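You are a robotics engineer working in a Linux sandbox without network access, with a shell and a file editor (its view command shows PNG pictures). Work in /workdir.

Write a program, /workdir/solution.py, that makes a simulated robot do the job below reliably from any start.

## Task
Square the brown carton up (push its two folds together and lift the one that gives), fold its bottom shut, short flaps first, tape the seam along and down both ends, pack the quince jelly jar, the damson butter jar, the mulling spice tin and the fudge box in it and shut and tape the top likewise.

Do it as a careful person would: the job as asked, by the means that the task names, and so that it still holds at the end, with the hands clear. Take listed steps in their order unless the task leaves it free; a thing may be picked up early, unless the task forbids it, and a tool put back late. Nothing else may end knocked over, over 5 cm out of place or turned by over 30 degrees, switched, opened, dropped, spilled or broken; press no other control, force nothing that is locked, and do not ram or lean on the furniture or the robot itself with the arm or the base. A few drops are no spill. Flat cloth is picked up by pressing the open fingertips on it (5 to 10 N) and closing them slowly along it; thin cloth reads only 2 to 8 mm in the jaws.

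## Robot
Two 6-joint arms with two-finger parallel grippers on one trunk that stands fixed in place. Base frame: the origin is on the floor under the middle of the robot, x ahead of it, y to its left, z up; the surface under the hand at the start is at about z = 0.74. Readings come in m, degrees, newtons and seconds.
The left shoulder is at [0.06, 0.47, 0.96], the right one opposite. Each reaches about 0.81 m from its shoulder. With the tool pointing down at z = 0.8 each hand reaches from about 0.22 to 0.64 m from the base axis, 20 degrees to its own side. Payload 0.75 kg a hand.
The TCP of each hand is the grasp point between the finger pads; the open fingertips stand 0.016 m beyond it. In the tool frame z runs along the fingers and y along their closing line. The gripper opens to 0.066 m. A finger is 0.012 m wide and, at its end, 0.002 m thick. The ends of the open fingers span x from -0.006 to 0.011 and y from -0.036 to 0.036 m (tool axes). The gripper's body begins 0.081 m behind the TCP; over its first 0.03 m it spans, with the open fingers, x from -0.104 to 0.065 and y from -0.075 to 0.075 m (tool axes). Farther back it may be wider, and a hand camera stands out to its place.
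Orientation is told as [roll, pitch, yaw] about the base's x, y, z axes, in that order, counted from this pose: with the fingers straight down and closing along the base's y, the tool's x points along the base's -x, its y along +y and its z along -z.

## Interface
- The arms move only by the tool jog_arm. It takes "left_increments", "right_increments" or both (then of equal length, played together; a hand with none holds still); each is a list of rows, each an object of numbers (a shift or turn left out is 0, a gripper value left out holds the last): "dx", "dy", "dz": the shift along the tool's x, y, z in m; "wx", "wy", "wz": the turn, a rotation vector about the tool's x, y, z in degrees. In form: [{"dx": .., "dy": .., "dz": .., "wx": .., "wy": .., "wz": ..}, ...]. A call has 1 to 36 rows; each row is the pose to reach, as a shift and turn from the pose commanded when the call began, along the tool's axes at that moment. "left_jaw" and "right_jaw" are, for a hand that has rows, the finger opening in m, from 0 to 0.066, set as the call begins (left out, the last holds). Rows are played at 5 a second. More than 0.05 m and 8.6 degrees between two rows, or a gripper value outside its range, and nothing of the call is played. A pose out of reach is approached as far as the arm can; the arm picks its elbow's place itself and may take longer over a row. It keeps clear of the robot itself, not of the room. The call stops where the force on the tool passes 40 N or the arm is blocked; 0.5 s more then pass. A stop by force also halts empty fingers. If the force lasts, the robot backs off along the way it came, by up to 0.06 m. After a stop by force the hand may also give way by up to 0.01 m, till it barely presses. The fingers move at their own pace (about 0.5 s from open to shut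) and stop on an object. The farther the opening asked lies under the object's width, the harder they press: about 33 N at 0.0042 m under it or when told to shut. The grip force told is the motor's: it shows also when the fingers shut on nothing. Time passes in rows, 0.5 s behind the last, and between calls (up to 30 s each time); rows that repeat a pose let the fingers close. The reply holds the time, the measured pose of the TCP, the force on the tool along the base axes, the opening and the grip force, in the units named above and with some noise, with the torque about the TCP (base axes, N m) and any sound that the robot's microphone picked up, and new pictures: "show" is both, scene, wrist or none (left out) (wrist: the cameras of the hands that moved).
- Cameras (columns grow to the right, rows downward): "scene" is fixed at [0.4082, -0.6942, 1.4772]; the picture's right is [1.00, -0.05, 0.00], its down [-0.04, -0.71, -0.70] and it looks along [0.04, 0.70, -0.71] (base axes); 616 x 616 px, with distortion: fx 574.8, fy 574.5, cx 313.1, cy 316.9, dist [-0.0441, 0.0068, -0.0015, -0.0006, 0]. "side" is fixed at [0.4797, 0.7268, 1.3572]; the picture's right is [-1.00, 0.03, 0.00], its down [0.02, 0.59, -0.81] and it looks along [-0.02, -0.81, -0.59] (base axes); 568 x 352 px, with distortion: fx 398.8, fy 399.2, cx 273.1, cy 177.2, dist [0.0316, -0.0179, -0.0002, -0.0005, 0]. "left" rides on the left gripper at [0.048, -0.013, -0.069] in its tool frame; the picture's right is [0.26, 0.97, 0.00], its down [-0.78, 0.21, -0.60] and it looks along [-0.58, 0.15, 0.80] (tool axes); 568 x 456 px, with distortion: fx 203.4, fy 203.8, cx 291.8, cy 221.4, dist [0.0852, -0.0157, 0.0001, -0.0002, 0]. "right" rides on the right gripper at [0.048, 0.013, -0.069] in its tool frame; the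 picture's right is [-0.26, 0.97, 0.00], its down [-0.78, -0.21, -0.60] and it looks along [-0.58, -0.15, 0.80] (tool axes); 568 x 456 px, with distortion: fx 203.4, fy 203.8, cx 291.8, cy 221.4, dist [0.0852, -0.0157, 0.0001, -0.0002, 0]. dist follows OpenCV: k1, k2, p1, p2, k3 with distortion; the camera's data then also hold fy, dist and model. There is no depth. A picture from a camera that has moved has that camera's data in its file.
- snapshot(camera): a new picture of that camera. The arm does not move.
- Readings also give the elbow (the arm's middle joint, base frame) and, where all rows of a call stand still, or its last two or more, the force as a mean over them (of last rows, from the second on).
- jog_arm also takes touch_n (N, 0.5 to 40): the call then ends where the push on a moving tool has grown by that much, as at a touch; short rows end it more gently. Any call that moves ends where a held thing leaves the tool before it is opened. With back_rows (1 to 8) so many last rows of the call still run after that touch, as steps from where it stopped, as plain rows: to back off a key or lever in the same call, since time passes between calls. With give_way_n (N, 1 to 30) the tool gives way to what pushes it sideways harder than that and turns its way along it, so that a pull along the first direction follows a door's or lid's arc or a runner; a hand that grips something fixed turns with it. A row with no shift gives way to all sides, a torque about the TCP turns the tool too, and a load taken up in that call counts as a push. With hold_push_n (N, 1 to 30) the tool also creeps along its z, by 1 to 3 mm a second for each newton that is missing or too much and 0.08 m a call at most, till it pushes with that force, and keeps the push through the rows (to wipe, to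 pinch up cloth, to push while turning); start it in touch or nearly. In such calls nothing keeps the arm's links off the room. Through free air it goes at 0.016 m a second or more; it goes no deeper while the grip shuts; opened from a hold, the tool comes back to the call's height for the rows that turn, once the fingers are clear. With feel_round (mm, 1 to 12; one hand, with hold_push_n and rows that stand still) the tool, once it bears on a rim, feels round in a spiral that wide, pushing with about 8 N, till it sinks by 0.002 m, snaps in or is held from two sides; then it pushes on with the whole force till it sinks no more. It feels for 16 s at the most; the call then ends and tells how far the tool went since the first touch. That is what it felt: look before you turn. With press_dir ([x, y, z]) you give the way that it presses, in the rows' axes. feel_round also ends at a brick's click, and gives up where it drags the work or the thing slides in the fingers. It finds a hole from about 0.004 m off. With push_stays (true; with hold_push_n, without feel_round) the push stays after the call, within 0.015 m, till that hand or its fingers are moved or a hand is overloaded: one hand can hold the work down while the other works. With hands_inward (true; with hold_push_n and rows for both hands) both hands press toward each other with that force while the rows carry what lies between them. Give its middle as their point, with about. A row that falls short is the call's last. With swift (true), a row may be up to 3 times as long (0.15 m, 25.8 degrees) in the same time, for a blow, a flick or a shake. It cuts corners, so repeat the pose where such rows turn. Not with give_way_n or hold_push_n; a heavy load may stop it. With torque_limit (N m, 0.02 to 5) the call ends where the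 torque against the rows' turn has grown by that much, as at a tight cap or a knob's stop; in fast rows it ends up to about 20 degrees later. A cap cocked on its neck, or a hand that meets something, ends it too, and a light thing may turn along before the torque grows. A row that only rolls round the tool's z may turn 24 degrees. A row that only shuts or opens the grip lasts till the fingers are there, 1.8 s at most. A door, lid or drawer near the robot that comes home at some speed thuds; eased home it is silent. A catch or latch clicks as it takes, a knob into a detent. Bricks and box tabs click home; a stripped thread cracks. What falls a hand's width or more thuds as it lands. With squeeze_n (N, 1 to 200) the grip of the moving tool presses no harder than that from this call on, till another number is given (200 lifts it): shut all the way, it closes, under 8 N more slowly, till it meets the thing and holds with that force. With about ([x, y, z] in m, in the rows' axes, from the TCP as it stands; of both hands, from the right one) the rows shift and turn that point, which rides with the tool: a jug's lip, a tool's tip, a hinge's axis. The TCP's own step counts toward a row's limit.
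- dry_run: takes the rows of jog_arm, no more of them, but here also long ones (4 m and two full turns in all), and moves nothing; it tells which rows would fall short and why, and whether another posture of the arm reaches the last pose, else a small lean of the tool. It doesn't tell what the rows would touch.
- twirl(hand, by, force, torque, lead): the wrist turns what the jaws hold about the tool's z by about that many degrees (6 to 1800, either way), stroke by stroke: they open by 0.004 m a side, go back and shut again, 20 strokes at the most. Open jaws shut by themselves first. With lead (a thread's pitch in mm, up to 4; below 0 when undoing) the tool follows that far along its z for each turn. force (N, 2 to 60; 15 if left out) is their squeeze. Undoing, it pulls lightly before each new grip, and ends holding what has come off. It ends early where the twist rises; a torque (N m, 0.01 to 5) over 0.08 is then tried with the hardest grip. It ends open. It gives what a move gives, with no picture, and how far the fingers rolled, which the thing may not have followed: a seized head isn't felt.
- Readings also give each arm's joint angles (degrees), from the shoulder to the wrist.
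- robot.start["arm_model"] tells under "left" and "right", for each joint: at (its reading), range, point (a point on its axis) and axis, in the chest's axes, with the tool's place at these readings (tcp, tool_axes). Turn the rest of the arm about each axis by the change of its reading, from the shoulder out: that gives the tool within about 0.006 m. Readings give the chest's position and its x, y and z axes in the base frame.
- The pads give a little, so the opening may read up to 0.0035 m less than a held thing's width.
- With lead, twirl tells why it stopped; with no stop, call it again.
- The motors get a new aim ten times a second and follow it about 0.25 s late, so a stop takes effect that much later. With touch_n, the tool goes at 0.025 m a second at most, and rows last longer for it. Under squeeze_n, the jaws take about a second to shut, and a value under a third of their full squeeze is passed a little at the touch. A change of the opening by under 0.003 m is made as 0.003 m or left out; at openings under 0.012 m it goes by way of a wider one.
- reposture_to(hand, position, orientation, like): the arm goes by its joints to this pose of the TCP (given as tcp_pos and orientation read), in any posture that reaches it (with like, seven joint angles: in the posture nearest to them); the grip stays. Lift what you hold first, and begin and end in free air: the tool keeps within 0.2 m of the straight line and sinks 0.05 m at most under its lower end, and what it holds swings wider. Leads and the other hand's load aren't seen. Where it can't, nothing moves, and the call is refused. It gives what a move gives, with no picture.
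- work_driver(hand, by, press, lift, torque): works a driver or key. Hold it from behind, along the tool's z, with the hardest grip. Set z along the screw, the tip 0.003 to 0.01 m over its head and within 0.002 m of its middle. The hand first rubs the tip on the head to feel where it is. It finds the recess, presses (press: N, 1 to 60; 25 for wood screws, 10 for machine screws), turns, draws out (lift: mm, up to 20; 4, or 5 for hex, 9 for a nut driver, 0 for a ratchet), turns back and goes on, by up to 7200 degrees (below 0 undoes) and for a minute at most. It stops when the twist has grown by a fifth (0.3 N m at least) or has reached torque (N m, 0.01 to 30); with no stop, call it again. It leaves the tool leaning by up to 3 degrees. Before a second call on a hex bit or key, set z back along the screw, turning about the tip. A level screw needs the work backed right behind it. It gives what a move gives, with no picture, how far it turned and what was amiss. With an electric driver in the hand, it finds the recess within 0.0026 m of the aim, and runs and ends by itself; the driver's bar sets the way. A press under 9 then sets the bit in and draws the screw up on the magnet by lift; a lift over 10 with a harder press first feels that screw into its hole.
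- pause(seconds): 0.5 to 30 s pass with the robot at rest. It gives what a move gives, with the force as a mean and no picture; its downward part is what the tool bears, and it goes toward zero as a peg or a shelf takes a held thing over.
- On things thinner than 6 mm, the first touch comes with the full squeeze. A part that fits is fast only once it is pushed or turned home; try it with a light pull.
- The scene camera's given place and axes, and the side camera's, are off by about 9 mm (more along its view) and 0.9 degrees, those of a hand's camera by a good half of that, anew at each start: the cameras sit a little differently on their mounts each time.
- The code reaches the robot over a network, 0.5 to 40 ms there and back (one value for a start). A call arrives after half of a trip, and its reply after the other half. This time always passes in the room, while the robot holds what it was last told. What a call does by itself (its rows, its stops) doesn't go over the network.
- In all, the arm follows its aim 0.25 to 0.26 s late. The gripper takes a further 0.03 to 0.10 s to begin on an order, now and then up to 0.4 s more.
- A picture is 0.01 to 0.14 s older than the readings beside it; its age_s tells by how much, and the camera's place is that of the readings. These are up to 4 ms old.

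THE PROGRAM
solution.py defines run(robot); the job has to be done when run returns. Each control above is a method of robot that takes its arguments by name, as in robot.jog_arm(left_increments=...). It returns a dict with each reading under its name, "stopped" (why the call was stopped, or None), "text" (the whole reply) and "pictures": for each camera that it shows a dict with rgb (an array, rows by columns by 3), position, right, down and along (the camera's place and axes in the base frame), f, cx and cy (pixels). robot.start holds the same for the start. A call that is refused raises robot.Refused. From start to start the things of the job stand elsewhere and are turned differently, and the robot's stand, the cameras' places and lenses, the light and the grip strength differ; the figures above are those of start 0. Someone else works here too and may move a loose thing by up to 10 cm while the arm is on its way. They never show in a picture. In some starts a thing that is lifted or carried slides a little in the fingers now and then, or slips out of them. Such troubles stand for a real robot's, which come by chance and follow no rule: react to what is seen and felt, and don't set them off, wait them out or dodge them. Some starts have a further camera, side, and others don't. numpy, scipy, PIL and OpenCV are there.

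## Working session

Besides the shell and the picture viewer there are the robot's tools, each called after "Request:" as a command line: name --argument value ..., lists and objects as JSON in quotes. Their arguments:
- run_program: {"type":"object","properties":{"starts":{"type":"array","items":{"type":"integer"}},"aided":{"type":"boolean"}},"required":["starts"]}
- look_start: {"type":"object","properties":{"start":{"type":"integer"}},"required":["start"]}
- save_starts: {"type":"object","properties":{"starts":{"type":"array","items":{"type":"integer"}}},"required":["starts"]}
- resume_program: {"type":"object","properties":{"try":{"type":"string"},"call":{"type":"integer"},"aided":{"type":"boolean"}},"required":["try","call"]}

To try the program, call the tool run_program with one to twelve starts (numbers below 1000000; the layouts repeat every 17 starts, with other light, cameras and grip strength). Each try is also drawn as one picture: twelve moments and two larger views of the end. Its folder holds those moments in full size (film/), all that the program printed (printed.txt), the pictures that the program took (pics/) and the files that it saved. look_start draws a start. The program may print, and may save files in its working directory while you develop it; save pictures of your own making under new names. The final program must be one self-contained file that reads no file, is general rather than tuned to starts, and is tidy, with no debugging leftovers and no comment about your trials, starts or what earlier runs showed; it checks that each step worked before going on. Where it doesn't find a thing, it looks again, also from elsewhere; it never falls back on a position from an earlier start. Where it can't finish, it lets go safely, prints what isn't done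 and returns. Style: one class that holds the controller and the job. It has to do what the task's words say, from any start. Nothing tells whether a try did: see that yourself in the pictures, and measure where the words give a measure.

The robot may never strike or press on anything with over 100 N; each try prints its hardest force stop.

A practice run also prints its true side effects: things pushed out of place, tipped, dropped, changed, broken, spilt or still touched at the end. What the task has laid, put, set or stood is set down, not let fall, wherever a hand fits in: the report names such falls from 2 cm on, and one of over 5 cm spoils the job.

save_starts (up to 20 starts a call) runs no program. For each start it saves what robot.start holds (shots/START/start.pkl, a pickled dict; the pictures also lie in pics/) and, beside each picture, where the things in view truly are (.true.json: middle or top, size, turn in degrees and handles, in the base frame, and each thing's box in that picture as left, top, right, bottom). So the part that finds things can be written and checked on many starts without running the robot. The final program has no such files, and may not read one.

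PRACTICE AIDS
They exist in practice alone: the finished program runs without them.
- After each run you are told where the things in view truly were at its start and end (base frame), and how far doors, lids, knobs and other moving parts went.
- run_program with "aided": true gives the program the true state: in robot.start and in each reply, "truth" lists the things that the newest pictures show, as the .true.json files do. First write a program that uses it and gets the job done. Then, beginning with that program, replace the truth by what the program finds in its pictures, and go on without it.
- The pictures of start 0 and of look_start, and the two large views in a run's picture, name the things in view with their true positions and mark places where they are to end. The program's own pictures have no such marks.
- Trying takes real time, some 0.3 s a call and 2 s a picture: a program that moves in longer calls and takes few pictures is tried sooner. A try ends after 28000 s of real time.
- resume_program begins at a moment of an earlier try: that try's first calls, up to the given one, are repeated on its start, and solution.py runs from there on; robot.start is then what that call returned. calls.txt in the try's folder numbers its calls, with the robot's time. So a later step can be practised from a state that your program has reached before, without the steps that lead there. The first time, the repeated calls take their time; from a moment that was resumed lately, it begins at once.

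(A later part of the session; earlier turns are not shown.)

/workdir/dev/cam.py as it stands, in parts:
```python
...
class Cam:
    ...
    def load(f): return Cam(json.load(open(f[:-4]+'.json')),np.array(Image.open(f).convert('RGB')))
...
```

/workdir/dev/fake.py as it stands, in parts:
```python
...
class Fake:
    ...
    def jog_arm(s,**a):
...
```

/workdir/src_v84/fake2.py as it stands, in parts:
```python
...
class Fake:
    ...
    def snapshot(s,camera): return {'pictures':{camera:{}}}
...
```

```bash
cd /workdir/runs; python3 - <<'EOF'
import pickle,numpy as np
N=('fudge box','mulling spice tin','quince jelly jar','damson butter jar')
for d,rng in (('077_start420',(288,303)),('079_start438',(258,273)),('076_start401',(308,323))):
    print(d)
    for f in pickle.load(open(d+'/log.pkl','rb')):
        L=f['L']
        if rng[0]<=f['n']<=rng[1] and 'left_tcp_pos' in L:
            T={t['name']:t for t in L.get('truth',[])}
            print('   ',f['n'],f['control'],f.get('at'),L['time'],np.round(np.array(L['left_tcp_pos'])*1000),L['left_grip_width'],L['left_grasp_force'],L.get('stopped'),[l for l in L['text'].splitlines() if l.startswith('heard')],[(n[:3],np.round(np.array(T[n]['centre'])*1000).astype(int).tolist(),T[n]['tilt']) for n in N[::2] if n in T])
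EOF
ls 084_start522/pics | sed -n 1,400p | awk -F_ '$1>=415 && $1<=445' | grep png | tr '\n' ' '
```

```text
077_start420
    291 jog_arm ('pick', 1682) 372.1 [432. 248. 797.] 0.0653 0.2 None [] [('fud', [418, 223, 766], 4), ('qui', [354, 142, 784], 0)]
    292 jog_arm ('pick', 1683) 378.5 [435. 244. 797.] 0.0364 10.3 None [] [('fud', [418, 225, 764], 0), ('qui', [354, 142, 784], 0)]
    293 jog_arm ('pick', 1684) 380.3 [425. 249. 950.] 0.0048 0.2 None [] [('fud', [417, 227, 766], 0), ('qui', [354, 142, 784], 0)]
    294 jog_arm ('shift_sideways', 1663) 382.6 [425. 249. 952.] 0.0 13.5 None [] [('fud', [417, 227, 766], 0), ('qui', [354, 142, 784], 0)]
    295 jog_arm ('shift_sideways', 1665) 384.6 [426. 249. 953.] 0.0 13.6 None [] [('fud', [417, 227, 766], 0), ('qui', [354, 142, 784], 0)]
    296 jog_arm ('shift_sideways', 1666) 387.1 [426. 249. 954.] 0.0 13.6 None [] [('fud', [417, 227, 766], 0), ('qui', [354, 142, 784], 0)]
    301 jog_arm ('back_off', 996) 389.1 [426. 249. 954.] 0.0658 0.0 None [] [('fud', [417, 227, 766], 0), ('qui', [354, 142, 784], 0)]
    302 jog_arm ('back_off', 998) 389.9 [424. 248. 975.] 0.0658 0.1 None [] [('fud', [417, 227, 766], 0), ('qui', [354, 142, 784], 0)]
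    303 jog_arm ('pick', 1678) 391.0 [427. 252. 918.] 0.0658 0.2 None [] [('fud', [417, 227, 766], 0), ('qui', [354, 142, 784], 0)]
079_start438
    261 jog_arm ('pick', 1688) 343.1 [400. 108. 798.] 0.066 0.1 None [] [('fud', [425, 125, 764], 0), ('qui', [508, 187, 784], 0)]
    262 jog_arm ('pick', 1689) 349.5 [405. 113. 797.] 0.0388 9.5 None [] [('fud', [430, 117, 764], 0), ('qui', [509, 186, 784], 0)]
    263 jog_arm ('pick', 1690) 351.6 [399. 109. 949.] 0.0118 0.0 None [] [('fud', [430, 117, 765], 0), ('qui', [509, 186, 784], 0)]
    264 jog_arm ('shift_sideways', 1670) 353.9 [398. 109. 950.] 0.0 0.1 None [] [('fud', [430, 117, 765], 0), ('qui', [509, 186, 784], 0)]
    265 jog_arm ('shift_sideways', 1672) 355.9 [399. 108. 951.] 0.0 0.0 None [] [('fud', [430, 117, 765], 0), ('qui', [509, 186, 784], 0)]
    266 jog_arm ('shift_sideways', 1673) 358.4 [399. 108. 952.] 0.0 0.1 None [] [('fud', [430, 117, 765], 0), ('qui', [509, 186, 784], 0)]
    271 jog_arm ('back_off', 1002) 360.4 [398. 109. 954.] 0.0656 0.0 None [] [('fud', [430, 117, 765], 0), ('qui', [509, 186, 784], 0)]
    272 jog_arm ('back_off', 1004) 361.1 [397. 108. 972.] 0.0656 0.0 None [] [('fud', [430, 117, 765], 0), ('qui', [509, 186, 784], 0)]
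    273 jog_arm ('look_over_goods', 1750) 362.5 [ 322.  109. 1035.] 0.0656 0.0 None [] [('fud', [430, 117, 765], 0), ('qui', [509, 186, 784], 0)]
076_start401
    310 jog_arm ('pick', 1676) 385.0 [420. 184. 883.] 0.0657 0.0 None [] [('fud', [411, -79, 766], 1), ('qui', [421, 183, 784], 0)]
    314 jog_arm ('pick', 1678) 386.8 [419. 183. 824.] 0.0657 0.0 None [] [('fud', [411, -79, 766], 1), ('qui', [421, 183, 784], 0)]
    315 jog_arm ('pick', 1679) 388.5 [419. 183. 823.] 0.0445 33.0 None [] [('fud', [411, -79, 766], 1), ('qui', [422, 183, 784], 1)]
    316 jog_arm ('pick', 1680) 390.0 [417. 182. 944.] 0.0445 31.9 None [] [('fud', [411, -79, 766], 1), ('qui', [420, 183, 904], 2)]
    317 jog_arm ('place', 1704) 391.5 [343.  78. 985.] 0.0445 32.9 None [] [('fud', [411, -79, 766], 1), ('qui', [346, 72, 943], 10)]
    322 jog_arm None 394.4 [340. -14. 958.] 0.0 22.9 stopped in row 7 (left hand): the held thing left the tool; the commanded pose is now the measured one [] [('fud', [409, -81, 766], 0), ('qui', [352, -35, 770], 90)]
    323 jog_arm ('place', 1707) 395.1 [340. -14. 958.] 0.0 23.0 None [] [('fud', [409, -81, 766], 0), ('qui', [352, -35, 770], 90)]
421_scene.png 422_side.png 423_left.png 424_right.png 426_scene.png 427_side.png 428_left.png 429_right.png 434_left.png 436_scene.png 437_side.png 438_left.png 439_right.png 441_left.png 442_scene.png 443_side.png 
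```

```bash
cd /workdir; cat > solution.py <<'EOF'
import numpy as np
from scipy.spatial.transform import Rotation as R
def show(r):
    T={t['name']:t for t in r.get('truth',[])}
    t=T.get('damson butter jar')
    print(r['time'],r['left_tcp_pos'],r['left_orientation'],r['left_grip_width'],r['left_grasp_force'],r.get('stopped'),t and (t['centre'],t['tilt'],t.get('size')))
def run(robot):
    r=robot.start; show(r)
    A=R.from_euler('xyz',r['left_orientation'],degrees=True).as_matrix()@np.diag([-1,1,-1.])
    show({**r,**robot.snapshot(camera='left')})
    for k in range(5):
        s=A.T@[0,0,0.0256]
        r=robot.jog_arm(left_increments=[dict(dx=s[0],dy=s[1],dz=s[2])],show='wrist'); show(r)
    for k in range(3):
        r=robot.jog_arm(left_increments=[dict(dx=0)],show='wrist'); show(r)
EOF
```

```text
(no output)
```

Request:
resume_program --try "084_start522" --call 426 --aided true

```text
start 522: the program ran to its end; ended at 481 s after 9 calls; force stops 0; side effects: damson jar was dropped, not set down; damson butter jar was let fall 11 cm into its place; picture: runs/085_start522/film.png
truly, at the start (base frame, m): brown carton middle [0.37, -0.19, 0.742], turned -90.0 degrees; quince jelly jar middle [0.354, 0.142, 0.784], turned 107.0 degrees; brown carton inside top [0.325, -0.19, 0.818], turned -90.0 degrees; damson butter jar middle [0.336, 0.23, 0.784], turned 107.0 degrees; mulling spice tin middle [0.452, 0.161, 0.773], turned 93.0 degrees; fudge box middle [0.434, 0.25, 0.766], turned 104.0 degrees; brown carton left bottom flap middle [0.285, -0.155, 0.748], turned to 0.0 degrees (shut 90.0, open 0.0); brown carton front bottom flap middle [0.281, -0.19, 0.742], turned to 0.0 degrees (shut 90.0, open 0.0); brown carton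 left wall middle [0.37, -0.155, 0.748], turned to 2.0 degrees (shut 90.0, open 0.0); preserves board middle [0.394, 0.196, 0.744], turned 101.0 degrees; brown carton left top flap middle [0.455, -0.155, 0.748], turned to 0.0 degrees (shut 90.0, open 0.0); brown carton front top flap middle [0.459, -0.19, 0.742], turned to 0.0 degrees (shut 90.0, open 0.0); brown carton back bottom flap middle [0.281, -0.34, 0.751], turned to 0.0 degrees (shut 90.0, open 0.0); brown carton back wall middle [0.37, -0.34, 0.751], turned to 178.0 degrees (shut 90.0, open 0.0); brown carton right bottom flap middle [0.285, -0.375, 0.744], turned to -0.0 degrees (shut 90.0, open 0.0); brown carton right wall middle [0.37, -0.375, 0.744], turned to 2.0 degrees (shut 90.0, open 0.0)
truly, at the end (base frame, m): brown carton middle [0.347, -0.125, 0.793], turned -180.0 degrees; quince jelly jar middle [0.342, -0.02, 0.78], turned 65.0 degrees; brown carton inside top [0.347, -0.049, 0.748], turned -180.0 degrees; damson butter jar middle [0.308, 0.181, 0.775], turned 151.0 degrees; mulling spice tin middle [0.339, -0.084, 0.769], turned 45.0 degrees; fudge box middle [0.407, -0.064, 0.766], turned -2.0 degrees; brown carton front top flap middle [0.347, -0.156, 0.866], turned to -55.3 degrees (shut 90.0, open 0.0); brown carton back top flap middle [0.343, 0.06, 0.865], turned to -54.8 degrees (shut 90.0, open 0.0); preserves board middle [0.394, 0.196, 0.744], turned 101.0 degrees; brown carton left top flap middle [0.457, -0.048, 0.878], turned to 0.0 degrees (shut 90.0, open 0.0); brown carton right top flap middle [0.233, -0.049, 0.878], turned to -0.0 degrees (shut 90.0, open 0.0); brown carton back wall middle [0.343, 0.028, 0.792], turned to 91.5 degrees (shut 90.0, open 0.0); brown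 carton front bottom flap middle [0.347, -0.088, 0.742], turned to 89.7 degrees (shut 90.0, open 0.0); brown carton left wall middle [0.457, -0.048, 0.793], turned to 88.5 degrees (shut 90.0, open 0.0); brown carton right wall middle [0.233, -0.049, 0.793], turned to 88.5 degrees (shut 90.0, open 0.0); brown carton left bottom flap middle [0.419, -0.05, 0.746], turned to 89.9 degrees (shut 90.0, open 0.0)
truly, parts that move: brown carton left bottom flap turns from 90 (shut) to 0 (open) degrees: 0 at the start, 0 to 106.9 on the way, 89.9 at the end; brown carton front bottom flap turns from 90 (shut) to 0 (open) degrees: 0 at the start, -5.6 to 90.3 on the way, 89.7 at the end; brown carton left wall turns from 90 (shut) to 0 (open) degrees: 2 at the start, 2 to 135 on the way, 88.5 at the end; brown carton left top flap turns from 90 (shut) to 0 (open) degrees: 0 at the start, 0 to 0 on the way, 0 at the end; brown carton front top flap turns from 90 (shut) to 0 (open) degrees: 0 at the start, -111.3 to 5.1 on the way, -55.3 at the end; brown carton back bottom flap turns from 90 (shut) to 0 (open) degrees: 0 at the start, -1.5 to 90.3 on the way, 90.2 at the end; brown carton back wall turns from 90 (shut) to 0 (open) degrees: 178 at the start, 45 to 178 on the way, 91.5 at the end; brown carton right bottom flap turns from 90 (shut) to 0 (open) degrees: -0 at the start, -0 to 108.6 on the way, 89.9 at the end
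474.5 [0.3359, 0.2372, 0.8176] [-2.3, -9.2, -35.7] 0.0445 32.6 None ([0.337, 0.231, 0.784], 1, [0.054, 0.054, 0.072])
474.5 [0.3359, 0.2372, 0.8176] [-2.3, -9.2, -35.7] 0.0445 32.6 None ([0.337, 0.231, 0.784], 1, [0.054, 0.054, 0.072])
475.3 [0.3287, 0.242, 0.8273] [-2.4, -7.0, -35.6] 0.0445 33.2 None ([0.33, 0.237, 0.794], 1, [0.054, 0.054, 0.072])
476.1 [0.3296, 0.2414, 0.8533] [-2.4, -7.0, -35.5] 0.0445 33.4 None ([0.332, 0.237, 0.82], 1, [0.054, 0.054, 0.072])
476.8 [0.3305, 0.2405, 0.8782] [-2.4, -6.9, -35.6] 0.0445 32.7 None ([0.333, 0.237, 0.844], 1, [0.054, 0.054, 0.072])
477.5 [0.3301, 0.241, 0.9041] [-2.4, -7.0, -35.7] 0.0445 33.1 None ([0.333, 0.238, 0.871], 1, [0.054, 0.054, 0.072])
479.1 [0.3322, 0.2409, 0.933] [-2.1, -7.3, -35.6] 0.0 26.2 stopped in row 1 (left hand): the held thing left the tool; the commanded pose is now the measured one ([0.308, 0.181, 0.775], 90, [0.054, 0.054, 0.072])
479.9 [0.3322, 0.2409, 0.933] [-2.1, -7.3, -35.7] 0.0 25.5 None ([0.308, 0.181, 0.775], 90, [0.054, 0.054, 0.072])
480.6 [0.3322, 0.2408, 0.9331] [-2.1, -7.3, -35.7] 0.0 25.4 None ([0.308, 0.181, 0.775], 90, [0.054, 0.054, 0.072])
481.4 [0.3322, 0.2408, 0.9331] [-2.1, -7.3, -35.7] 0.0 25.8 None ([0.308, 0.181, 0.775], 90, [0.054, 0.054, 0.072])
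```

```bash
cd /workdir; cp dev/final_v84.py solution.py; cd runs; ls 084_start522/pics | grep png | awk -F_ '$1>=441' | tr '\n' ' '; python3 - <<'EOF'
from PIL import Image
import numpy as np,glob
d='/workdir/runs/084_start522/pics/'
fs=sorted(f for f in glob.glob(d+'*_left.png') if int(f.split('/')[-1][:3])>=441)
print(len(fs))
ims=[np.array(Image.open(f).convert('RGB')) for f in (fs[0],fs[2],fs[4],fs[5])]
Image.fromarray(np.vstack([np.hstack(ims[:2]),np.hstack(ims[2:])])).save('/tmp/m.png')
EOF
for r in 516 517 523; do echo; echo $r; awk '{d=$2-p; p=$2; if($4=="reposture_to" && $1>10) print prev2, "|", prev1,"|", $0; prev2=prev1; prev1=$1" "d}' 084_start$r/calls.txt; done; cat /workdir/src/a_eyes.py | tail -22; sed -n 28,90p /workdir/src/c_sight.py | head -5
```

```text
441_left.png 442_scene.png 443_side.png 446_left.png 448_left.png 463_left.png 465_left.png 466_scene.png 467_side.png 469_left.png 470_scene.png 471_side.png 473_left.png 474_scene.png 475_side.png 479_left.png 481_left.png 485_left.png 487_left.png 488_scene.png 489_side.png 491_left.png 492_scene.png 493_side.png 496_left.png 500_left.png 502_left.png 503_scene.png 504_side.png 506_left.png 507_scene.png 508_side.png 510_left.png 511_scene.png 512_side.png 517_left.png 519_left.png 520_scene.png 521_side.png 523_left.png 524_scene.png 525_side.png 527_left.png 528_scene.png 529_side.png 21

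516
353 0.9 | 354 2.1 | 355 396.6 s reposture_to
426 0.1 | 427 4.4 | 428 462.4 s reposture_to

517
271 1.1 | 272 1.4 | 273 317.0 s reposture_to
434 0.1 | 435 4.3 | 436 465.4 s reposture_to

523
318 1.1 | 319 1.7 | 320 383.4 s reposture_to
419 1.3 | 420 2 | 421 469.1 s reposture_to
466 0 | 467 4.5 | 468 511.6 s reposture_to


# The things from above: height, outline and colour of their tops
SHAPES = {'fudge box': [(BOARD + 0.036, oblong(-0.0255, 0.0255, 0.0385), 'blue'),
                        (BOARD + 0.036, oblong(-0.021, 0.021, 0.0155), 'white')],
          'spice tin': [(BOARD + 0.05, disc(0.0255), 'steel')],
          'quince jar': [(BOARD + 0.072, disc(0.0222), 'gold')],
          'damson jar': [(BOARD + 0.072, disc(0.0222), 'red')],
          'tape gun': [(TABLE + 0.056, disc(0.036, 0.0345, 0.009), 'red'),
                       (TABLE + 0.054, disc(0.053, 0.0345, 0.009), None),
                       (TABLE + 0.043, oblong(-0.142, -0.018, 0.011, -0.0165), 'red')]}

YAWS = {'fudge box': np.arange(0, 180, 12.0), 'tape gun': np.arange(-66, 67, 6.0)}

# The gun as the hand's own camera sees it: the hub's face, the head end of the handle and arcs of the roll's two rims
GUN_PARTS = [np.c_[disc(0.036, 0.0345, 0.009), np.full(36, 0.027)],
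             np.array([(u, -0.0165 + side * (0.011 - bevel), w)
                       for u, bevel in ((-0.085, 0), (-0.021, 0), (-0.018, 0.003))
                       for side in (-1, 1) for w in (0.014 - bevel, -0.02)]),
             np.array([[(0.0345 + 0.051 * cos(angle), 0.009 + 0.051 * sin(angle), w)
                        for angle in np.linspace(first, first + 65, 31)]
                       for w, first in ((0.026, 150), (-0.023, 130))])]
        return corrected(name, view['joints'], state[JOINTS[name]], camera) if name in HANDS else camera

    def believe(self, state, doubt):
        """Takes over a new estimate; the hands' goals stay where the hands are."""
        for hand in HANDS:
```

View /tmp/m.png

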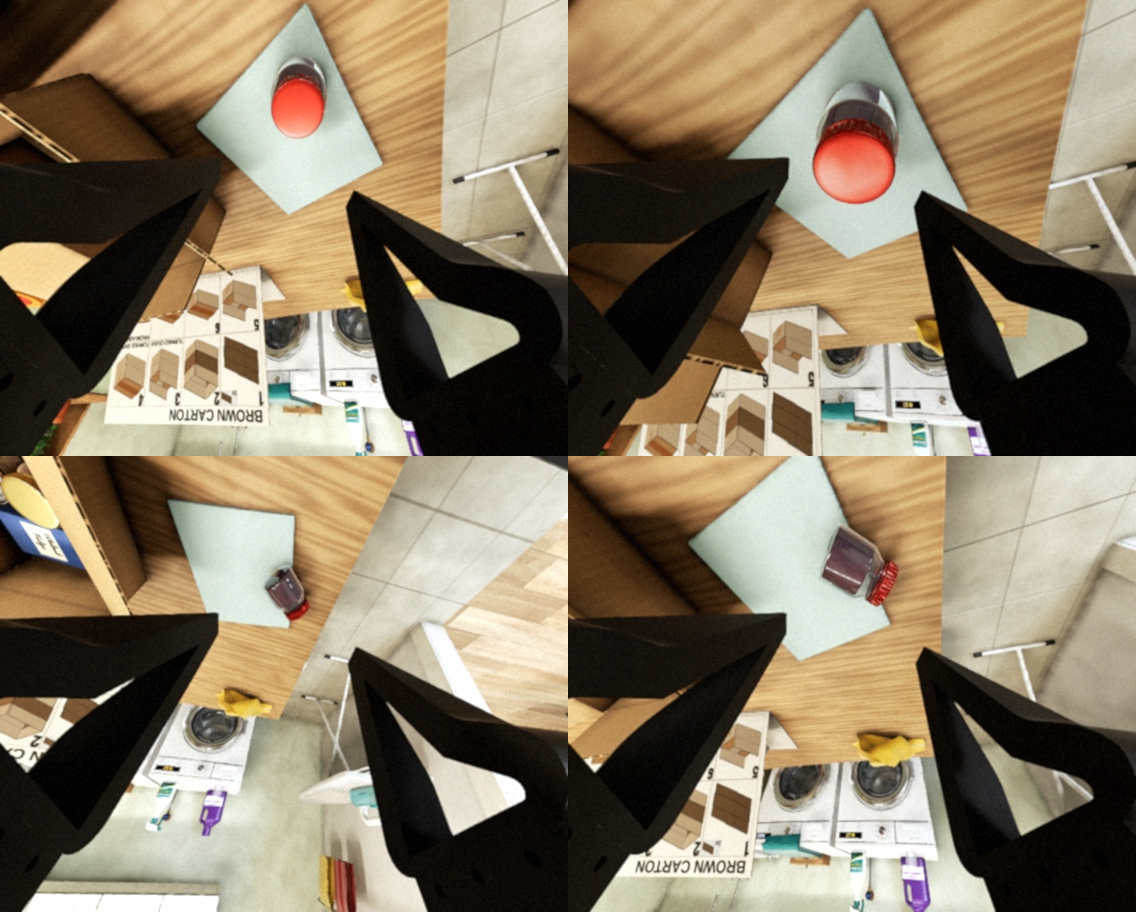

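```bash
cd /workdir/src; cat fake2.py; python3 - <<'EOF'
import json,glob
f=sorted(glob.glob('/workdir/shots/300/pics/*side*.true.json')+glob.glob('/workdir/shots/30[1-9]/pics/*side*.true.json'))[0]
t=json.load(open(f)); t=t['things'] if isinstance(t,dict) and 'things' in t else t
for x in t:
    if 'carton' not in x['name'] or 'leaf' in x['name']: print(x)
EOF
```

```text
"offline reach and clearance check of solution.py with an ideal robot"
import sys,os,json,pickle,importlib.util,numpy as np
sys.path.insert(0,'/workdir/dev'); import geo
from scipy.spatial import cKDTree
sp=importlib.util.spec_from_file_location('sol','/workdir/solution.py'); S=importlib.util.module_from_spec(sp); sp.loader.exec_module(S)
from scipy.spatial.transform import Rotation as Rot
np.set_printoptions(precision=3,suppress=True,linewidth=200)
GUN={0:(.543,-.572,-13),1:(.472,-.578,21),4:(.427,-.459,17)}
try: GUN.update({int(k):v for k,v in json.load(open('/workdir/src/guns.json')).items()})
except FileNotFoundError: pass
class Fake:
    def __init__(s,k):
        s.start=pickle.load(open(f'/workdir/shots/{k}/start.pkl','rb'))
    def snapshot(s,camera): return {'pictures':{camera:{}}}
class Job(getattr(S,"Exp",S.Watched)):
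    def setup(s,k):
        s.k=k; s.warn={}; T={}
        for c in ('scene','side','left','right'):
            try:
                for t in json.load(open(f'/workdir/shots/{k}/pics/000_{c}.true.json'))['things']: T[t['name']]=t
            except FileNotFoundError: pass
        s.T0=T; s.w={h:.066 for h in S.HANDS}; s.t=0; s.cx=T['brown carton']['centre'][0]; s.opened=False
    def flag(s,what,v):
        f=sys._getframe(1)
        while f.f_code.co_name in ('move','carry','drag','grip','feel','commands','flag','plan','<dictcomp>'): f=f.f_back
        key=(s.first,f.f_code.co_name,f.f_lineno,what); s.warn[key]=min(s.warn.get(key,1e9),round(v))
    def pose(s,h):
        if not hasattr(s,'goal'): return s.read_pose(h)
        return (s.goal[h][0]+[0,.012,0],s.goal[h][1]) if h=='right' and s.first==1 and s.goal[h][0][2]>.8 else s.goal[h]
    def lag(s,h): return np.array([0,0,-.01*(s.first in (5,16) and (S.rot_z(-s.turn)@(s.goal[h][0]-s.at(0,0,0)))[0]<-.16)])
    def read_joints(s,h): return s.joints[h] if hasattr(s,'joints') else super().read_joints(h)
    def width(s,h): return {2:.003,3:.003,8:.003,14:.003,4:.022,15:.022}.get(s.first,.052)
    def feel(s,steps,tries):
        n=1
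        s.move(**{h:(s.goal[h][0]+(2 if s.first==1 else 4)*d,s.goal[h][1]) for h,d in steps.items()}); s.t+=2.5; return s.first<9
    def squeeze(s,lag): s.t+=3; return -.01
    def call(s,control,**a):
        s.n+=1; s.log.append({})
        if control=='jog_arm':
            for h in S.HANDS:
                if h+'_jaw' in a: s.w[h]=a[h+'_jaw']
                if h+'_increments' in a:
                    r=np.array([[0]*6]+[list(x.values()) for x in a[h+'_increments']]); n=len(r)-1
                    assert np.linalg.norm(np.diff(r[:,:3],axis=0),axis=1).max()<.05,'row too long '+str(np.linalg.norm(np.diff(r[:,:3],axis=0),axis=1))+str(s.joints[h])
                    R=Rot.from_rotvec(r[:,3:],degrees=True); assert np.degrees((R[:-1].inv()*R[1:]).magnitude()).max()<8.6,'row turns too far'
            s.t+=n*.2+.55
            if s.first in (5,16) and 'right_increments' in a:
                r=s.roller(); f=sys._getframe(1)
                while f.f_code.co_name=='move': f=f.f_back
                s.rips=0 if f.f_code.co_name=='lift_gun' else s.rips+(abs(r[0])<.107 and r[2]<.02 and (r[0]>0 or r[2]<-.04 or f.f_code.co_name=='steer_roller' or -.025<r[2]<-.019))+3*(f.f_code.co_name=='tape_seam'); s.most_rips=max(s.most_rips,s.rips)
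        if control=='reposture_to': s.t+=2.5
        s.reading['time']=round(s.t,1); return {}
    def reach(s,h,pose,near):
        q=S.inverse(h,pose,near)
        if q is None:
            import lib0
            raise RuntimeError(f'{h} {pose[0]} z{pose[1][:,2]} q={lib0.ik(h,pose[0]-.016*pose[1][:,2],pose[1],near)}')
        return q
    def commands(s,h,path):
        r=super().commands(h,path); Q=np.array([s.joints[h]]+[c[1] for c in r]); s.cur=getattr(s,'cur',{}); s.cur[h]=path
        if s.first:
            m=np.abs(np.diff(Q,axis=0)).max()
            if m>19: s.flag(h+' fast joint',-m)
        m=np.minimum(Q-S.JOINT_RANGE[:,0],S.JOINT_RANGE[:,1]-Q)
        if m.min()<0: s.flag(h+f' limit q{m.min(0).argmin()+1}',m.min())
        if Q[:,2].min()<24: s.flag(h+' stretched',Q[:,2].min())
        if np.abs(Q[:,4]).min()<12: s.flag(h+' wrist straight',np.abs(Q[:,4]).min())
        G=geo.hand(s.w[h])-[0,0,.016]; body=G[G[:,2]<-.05]
        for p,R in path:
            P=p+body@R.T
            d=P[:,2].min()-.74
            if d<.015: s.flag(h+' table',d*1000)
            d=np.hypot(np.maximum(P[:,0]-.18,0),np.maximum(P[:,2]-.833,0)).min()
            if d<.02: s.flag(h+' platform',d*1000)
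            m=(np.abs(P[:,1]-s.T0['brown carton']['centre'][1]-.05)<.28)&(P[:,2]<1.05)
            d=((s.cx+.17-P[m,0])*.906+(P[m,2]-.74)*.42).min() if m.any() else 1
            if d<.02: s.flag(h+' leaflet',d*1000)
            P=p+G@R.T
            if s.gun is not None and s.first not in (4,5,6,15,16,17):
                U=(P-s.gun[0])@S.rot_z(s.gun[1])
                d=min(np.linalg.norm(np.maximum(np.abs(U-c)-e,0),axis=1).min() for c,e in (([-.085,-.0165,-.004],[.07,.012,.018]),([.11,-.03,0],[.043,.032,.027])));d=min(d,np.hypot(np.maximum(np.linalg.norm(U[:,:2]-[.0345,.009],axis=1)-.053,0),np.maximum(U[:,2]-.029,0)).min())
                if d<.015: s.flag(h+' gun',d*1000)
            for n,(c,y) in s.goods.items():
                if s.first>=9 and n==list(S.GOODS)[s.first-9 if s.first<13 else 0]: continue
                d=np.hypot(np.maximum(np.linalg.norm(P[:,:2]-c,axis=1)-(.036 if n[0]=='f' else .027),0),np.maximum(P[:,2]-.748-S.GOODS[n],0)).min()
                if d<.012: s.flag(h+' '+n,d*1000)
        return r
    def move(s,*a,**k):
        s.cur={}; old=dict(s.goal); S.CartonPacker.move(s,*a,**k)
        n=max(len(v) for v in s.cur.values()); P={h:s.cur.get(h,[old[h]]*n) for h in S.HANDS}
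        for i in range(n):
            C=[P[h][i][0]+(geo.hand(s.w[h])-[0,0,.016])@P[h][i][1].T for h in S.HANDS]
            d=cKDTree(C[0]).query(C[1])[0].min()
            if d<.03: s.flag('hands',d*1000)
    def view_of(s,name,p): return {'name':name}
    def calibrate_mount(s,v): pass
    def see_carton(s,*a,**k):
        if s.first==0: s.centre,s.turn=np.array(s.T0['brown carton']['centre'][:2]),0
        if s.first==1 and 'square_up' in [sys._getframe(i).f_code.co_name for i in (4,)]: s.skew=-25
        if s.first==13 and s.turn<-20 and 'A' in os.environ: s.centre,s.turn=s.top_place[0]+[.02,-.01],float(os.environ['A'])
        if s.first==2 and s.skew==5: s.skew=2
        return True
    def see_goods(s,v): s.goods={k:(np.array(s.T0[n]['centre'][:2]),s.T0[n]['yaw']) for k,n in S.TRUE_NAME.items()}; return True
    def see_good(s,n):
        if 'CROWD' in os.environ and s.first==9:
            p,y=s.goods[n]; m=s.middle_of_goods(); d=S.rot_z(float(os.environ['CROWD']))[:2,:2]@(m-p); s.goods[n]=(p+.034*d/np.linalg.norm(d),y)
            g=s.choose_grasp(n); t=np.degrees(np.arctan2(*(p-S.SHOULDER['left'][:2])[::-1])); print(f'[{g[0]-t:.0f} {g[1]} room {1000*s.finger_room(n,*g):.0f}]',end='')
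        return True
    def keep_in_sight(s,n): pass
    def tape_tint(s,v,p): return np.ones(3)
    def see_packed(s,*a): return True
    def see_gun(s,*a):
        c=s.T0['brown carton']['centre']; g=GUN.get(s.k,(c[0]+.06,max(c[1]-.43,-.62),5)); s.gun=(np.array([g[0],g[1],.769]),g[2]); return True
    def see_gun_in_hand(s): s.gun_seat=S.GUN_SEAT+np.r_[0,0,0,eval(os.environ.get('SEAT','0,0,0'))]*(s.first in (5,16) and s.roller()[0]<-.12)
    def retry(s,a,r,tries=3): return a()
    def check_shut(s):
        super().check_shut()
        if s.first==5: s.centre=s.at(float(os.environ.get('DA',.035)),0,0)[:2]
    def shoot(s,*a): return [{}]*2 if a==S.HANDS else []
os.makedirs('/tmp/fk',exist_ok=True); os.chdir('/tmp/fk'); W={}
for k in map(int,sys.argv[1:] or range(17)):
    j=Job(Fake(k)); j.setup(k)
    try: j.work(); print(k,'ok',round(j.t),end='; ')
    except Exception as e:
        import traceback; tb=[f for f in traceback.extract_tb(e.__traceback__) if f.name not in ('move','commands','reach','work','swinging_path','<module>','call')]
        print(k,'FAIL step',j.first,str(e)[:120],[(f.name,f.lineno) for f in tb][-3:]); break
    for key,v in j.warn.items(): W.setdefault(key,[]).append((k,v))
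print()
for key in sorted(W):
    if key[0]<int(os.environ.get('FROM',0)): continue
    v=W[key]; print(*key,':',' '.join(f'{a}:{b}' for a,b in v) if len(v)<6 else f'{len(v)} layouts, worst {min(v,key=lambda x:x[1])}')
{'name': 'quince jelly jar', 'centre': [0.421, 0.304, 0.784], 'size': [0.054, 0.054, 0.072], 'yaw': 176.0, 'tilt': 0, 'foot_top_z': [0.748, 0.82], 'box': [217, 95, 239, 126]}
{'name': 'damson butter jar', 'centre': [0.333, 0.32, 0.784], 'size': [0.054, 0.054, 0.072], 'yaw': 176.0, 'tilt': 0, 'foot_top_z': [0.748, 0.82], 'box': [180, 93, 204, 128]}
{'name': 'mulling spice tin', 'centre': [0.439, 0.402, 0.773], 'size': [0.052, 0.052, 0.05], 'yaw': 162.0, 'tilt': 0, 'foot_top_z': [0.748, 0.798], 'box': [235, 82, 238, 99]}
{'name': 'fudge box', 'centre': [0.351, 0.418, 0.766], 'size': [0.052, 0.078, 0.036], 'yaw': 173.0, 'tilt': 0, 'foot_top_z': [0.748, 0.784], 'box': [184, 85, 205, 110]}
```

```bash
cd /workdir; cmp solution.py dev/final_v84.py && echo same; wc -l solution.py src/*.py; ls runs | tail -20
```

```text
same
  1904 solution.py
   262 src/a_eyes.py
   169 src/a_math.py
   193 src/b_motion.py
   343 src/c_sight.py
   921 src/d_job.py
     4 src/ed.py
   131 src/fake2.py
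    14 src/t1.py
    11 src/t2.py
    24 src/unused.py
   245 src/w_dev.py
    31 src/wrap.py
    26 src/x_flip.py
    36 src/x_pop.py
    19 src/x_sh.py
    58 src/x_tape.py
    16 src/z_final.py
  4407 total
083_start465
083_start466
083_start467
083_start468
083_start469
083_start470
083_start471
084_start512
084_start513
084_start514
084_start515
084_start516
084_start517
084_start518
084_start519
084_start520
084_start521
084_start522
084_start523
085_start522
```

```bash
cd /workdir; python3 /workdir/dev/ends.py "084_start51[2-7]" near,top; cp /tmp/m.png /tmp/m1.png; python3 /workdir/dev/ends.py "084_start5(18|19|2)*" near,top; cat dev/ends.py
```

```text
"ends.py runs which: views of the carton's ends from a final run's own pictures (virtual pinhole aimed at the carton)"
import sys,glob,json,re,numpy as np,cv2
from PIL import Image
def view(png,target,size=300,span=.34):
    c=json.load(open(png[:-4]+'.json')); im=np.array(Image.open(png).convert('RGB'))
    p=np.array(c['position']); R=np.array([c['right'],c['down'],c['along']])
    d=target-p; dist=np.linalg.norm(d); z=d/dist; x=np.cross(z,[0,0,1]); x/=np.linalg.norm(x); y=np.cross(z,x)
    u,v=np.meshgrid(np.linspace(-.5,.5,size)*span,np.linspace(-.4,.4,int(size*.8))*span)
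    pts=(d+u[...,None]*x+v[...,None]*y)@R.T
    K=np.array([[c['f'],0,c['cx']],[0,c['fy'],c['cy']],[0,0,1]])
    px=cv2.projectPoints(pts.reshape(-1,3),np.zeros(3),np.zeros(3),K,np.array(c['dist'],float))[0].reshape(*u.shape,2).astype(np.float32)
    px[pts[...,2]<0.02]=-9
    o=cv2.remap(im,px[...,0],px[...,1],cv2.INTER_CUBIC); return np.uint8(255*(o/255.)**.6)
tiles=[]
for d in sorted(sum([glob.glob('/workdir/runs/'+p) for p in sys.argv[1].split(',')],[])):
    pics={n:sorted(glob.glob(f'{d}/pics/*_{n}.png')) for n in ('left','right','scene','side')}
    pos=lambda f:np.array(json.load(open(f[:-4]+'.json'))['position'])
    for w in sys.argv[2].split(','):
        T=np.array([.39,-.145,.79])
        if w=='near': f=pics['left'][-1]
        elif w=='far': f=pics['right'][-2]
        elif w=='scene': f=pics['scene'][-1]
        elif w=='top': f=pics['right'][-1]
        o=view(f,T); cv2.putText(o,f"{d[-3:]} {w} {f.split('/')[-1][:-4]}",(3,14),0,.45,(0,0,255),1); tiles.append(o)
n=min(4,len(tiles))
while len(tiles)%n: tiles.append(np.zeros_like(tiles[0]))
Image.fromarray(np.vstack([np.hstack(tiles[i:i+n]) for i in range(0,len(tiles),n)])).save('/tmp/m.png')Traceback (most recent call last):
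  File "/workdir/dev/ends.py", line 26, in <module>
    while len(tiles)%n: tiles.append(np.zeros_like(tiles[0]))
          ~~~~~~~~~~^~
ZeroDivisionError: integer modulo by zero
```

View /tmp/m1.png

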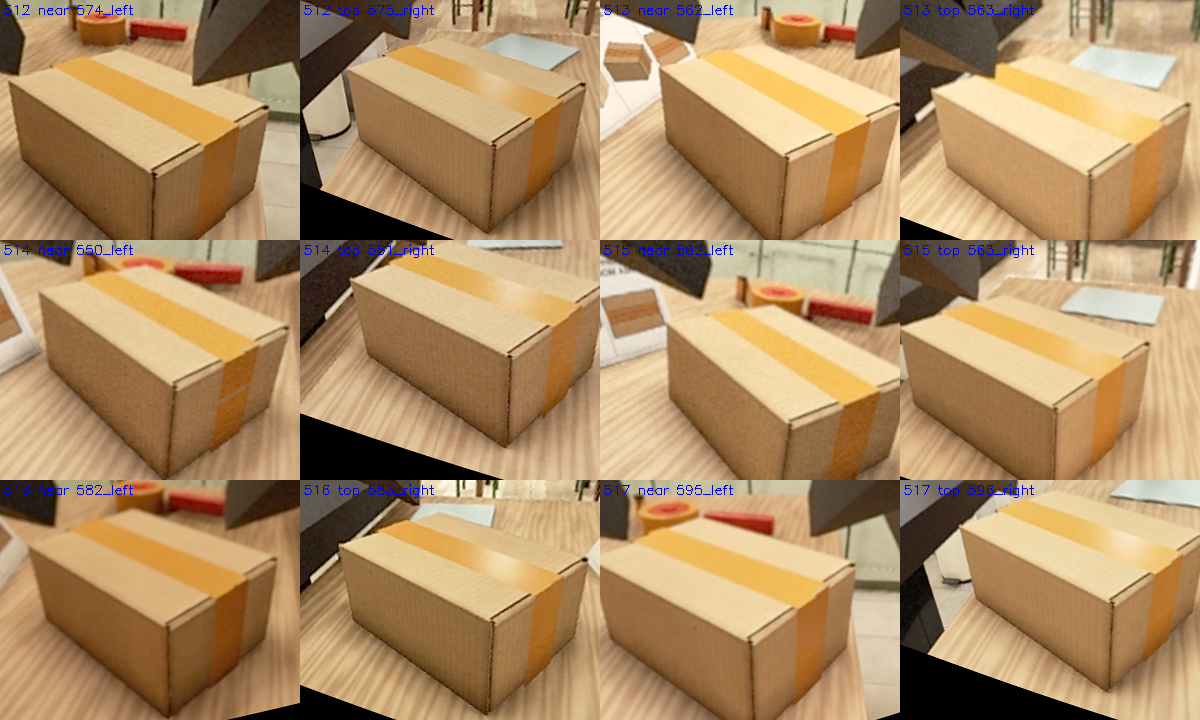

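```bash
cd /workdir; python3 /workdir/dev/ends.py "084_start518,084_start519,084_start520,084_start521,084_start523" near,top; cp /tmp/m.png /tmp/m2.png
```

```text
(no output)
```

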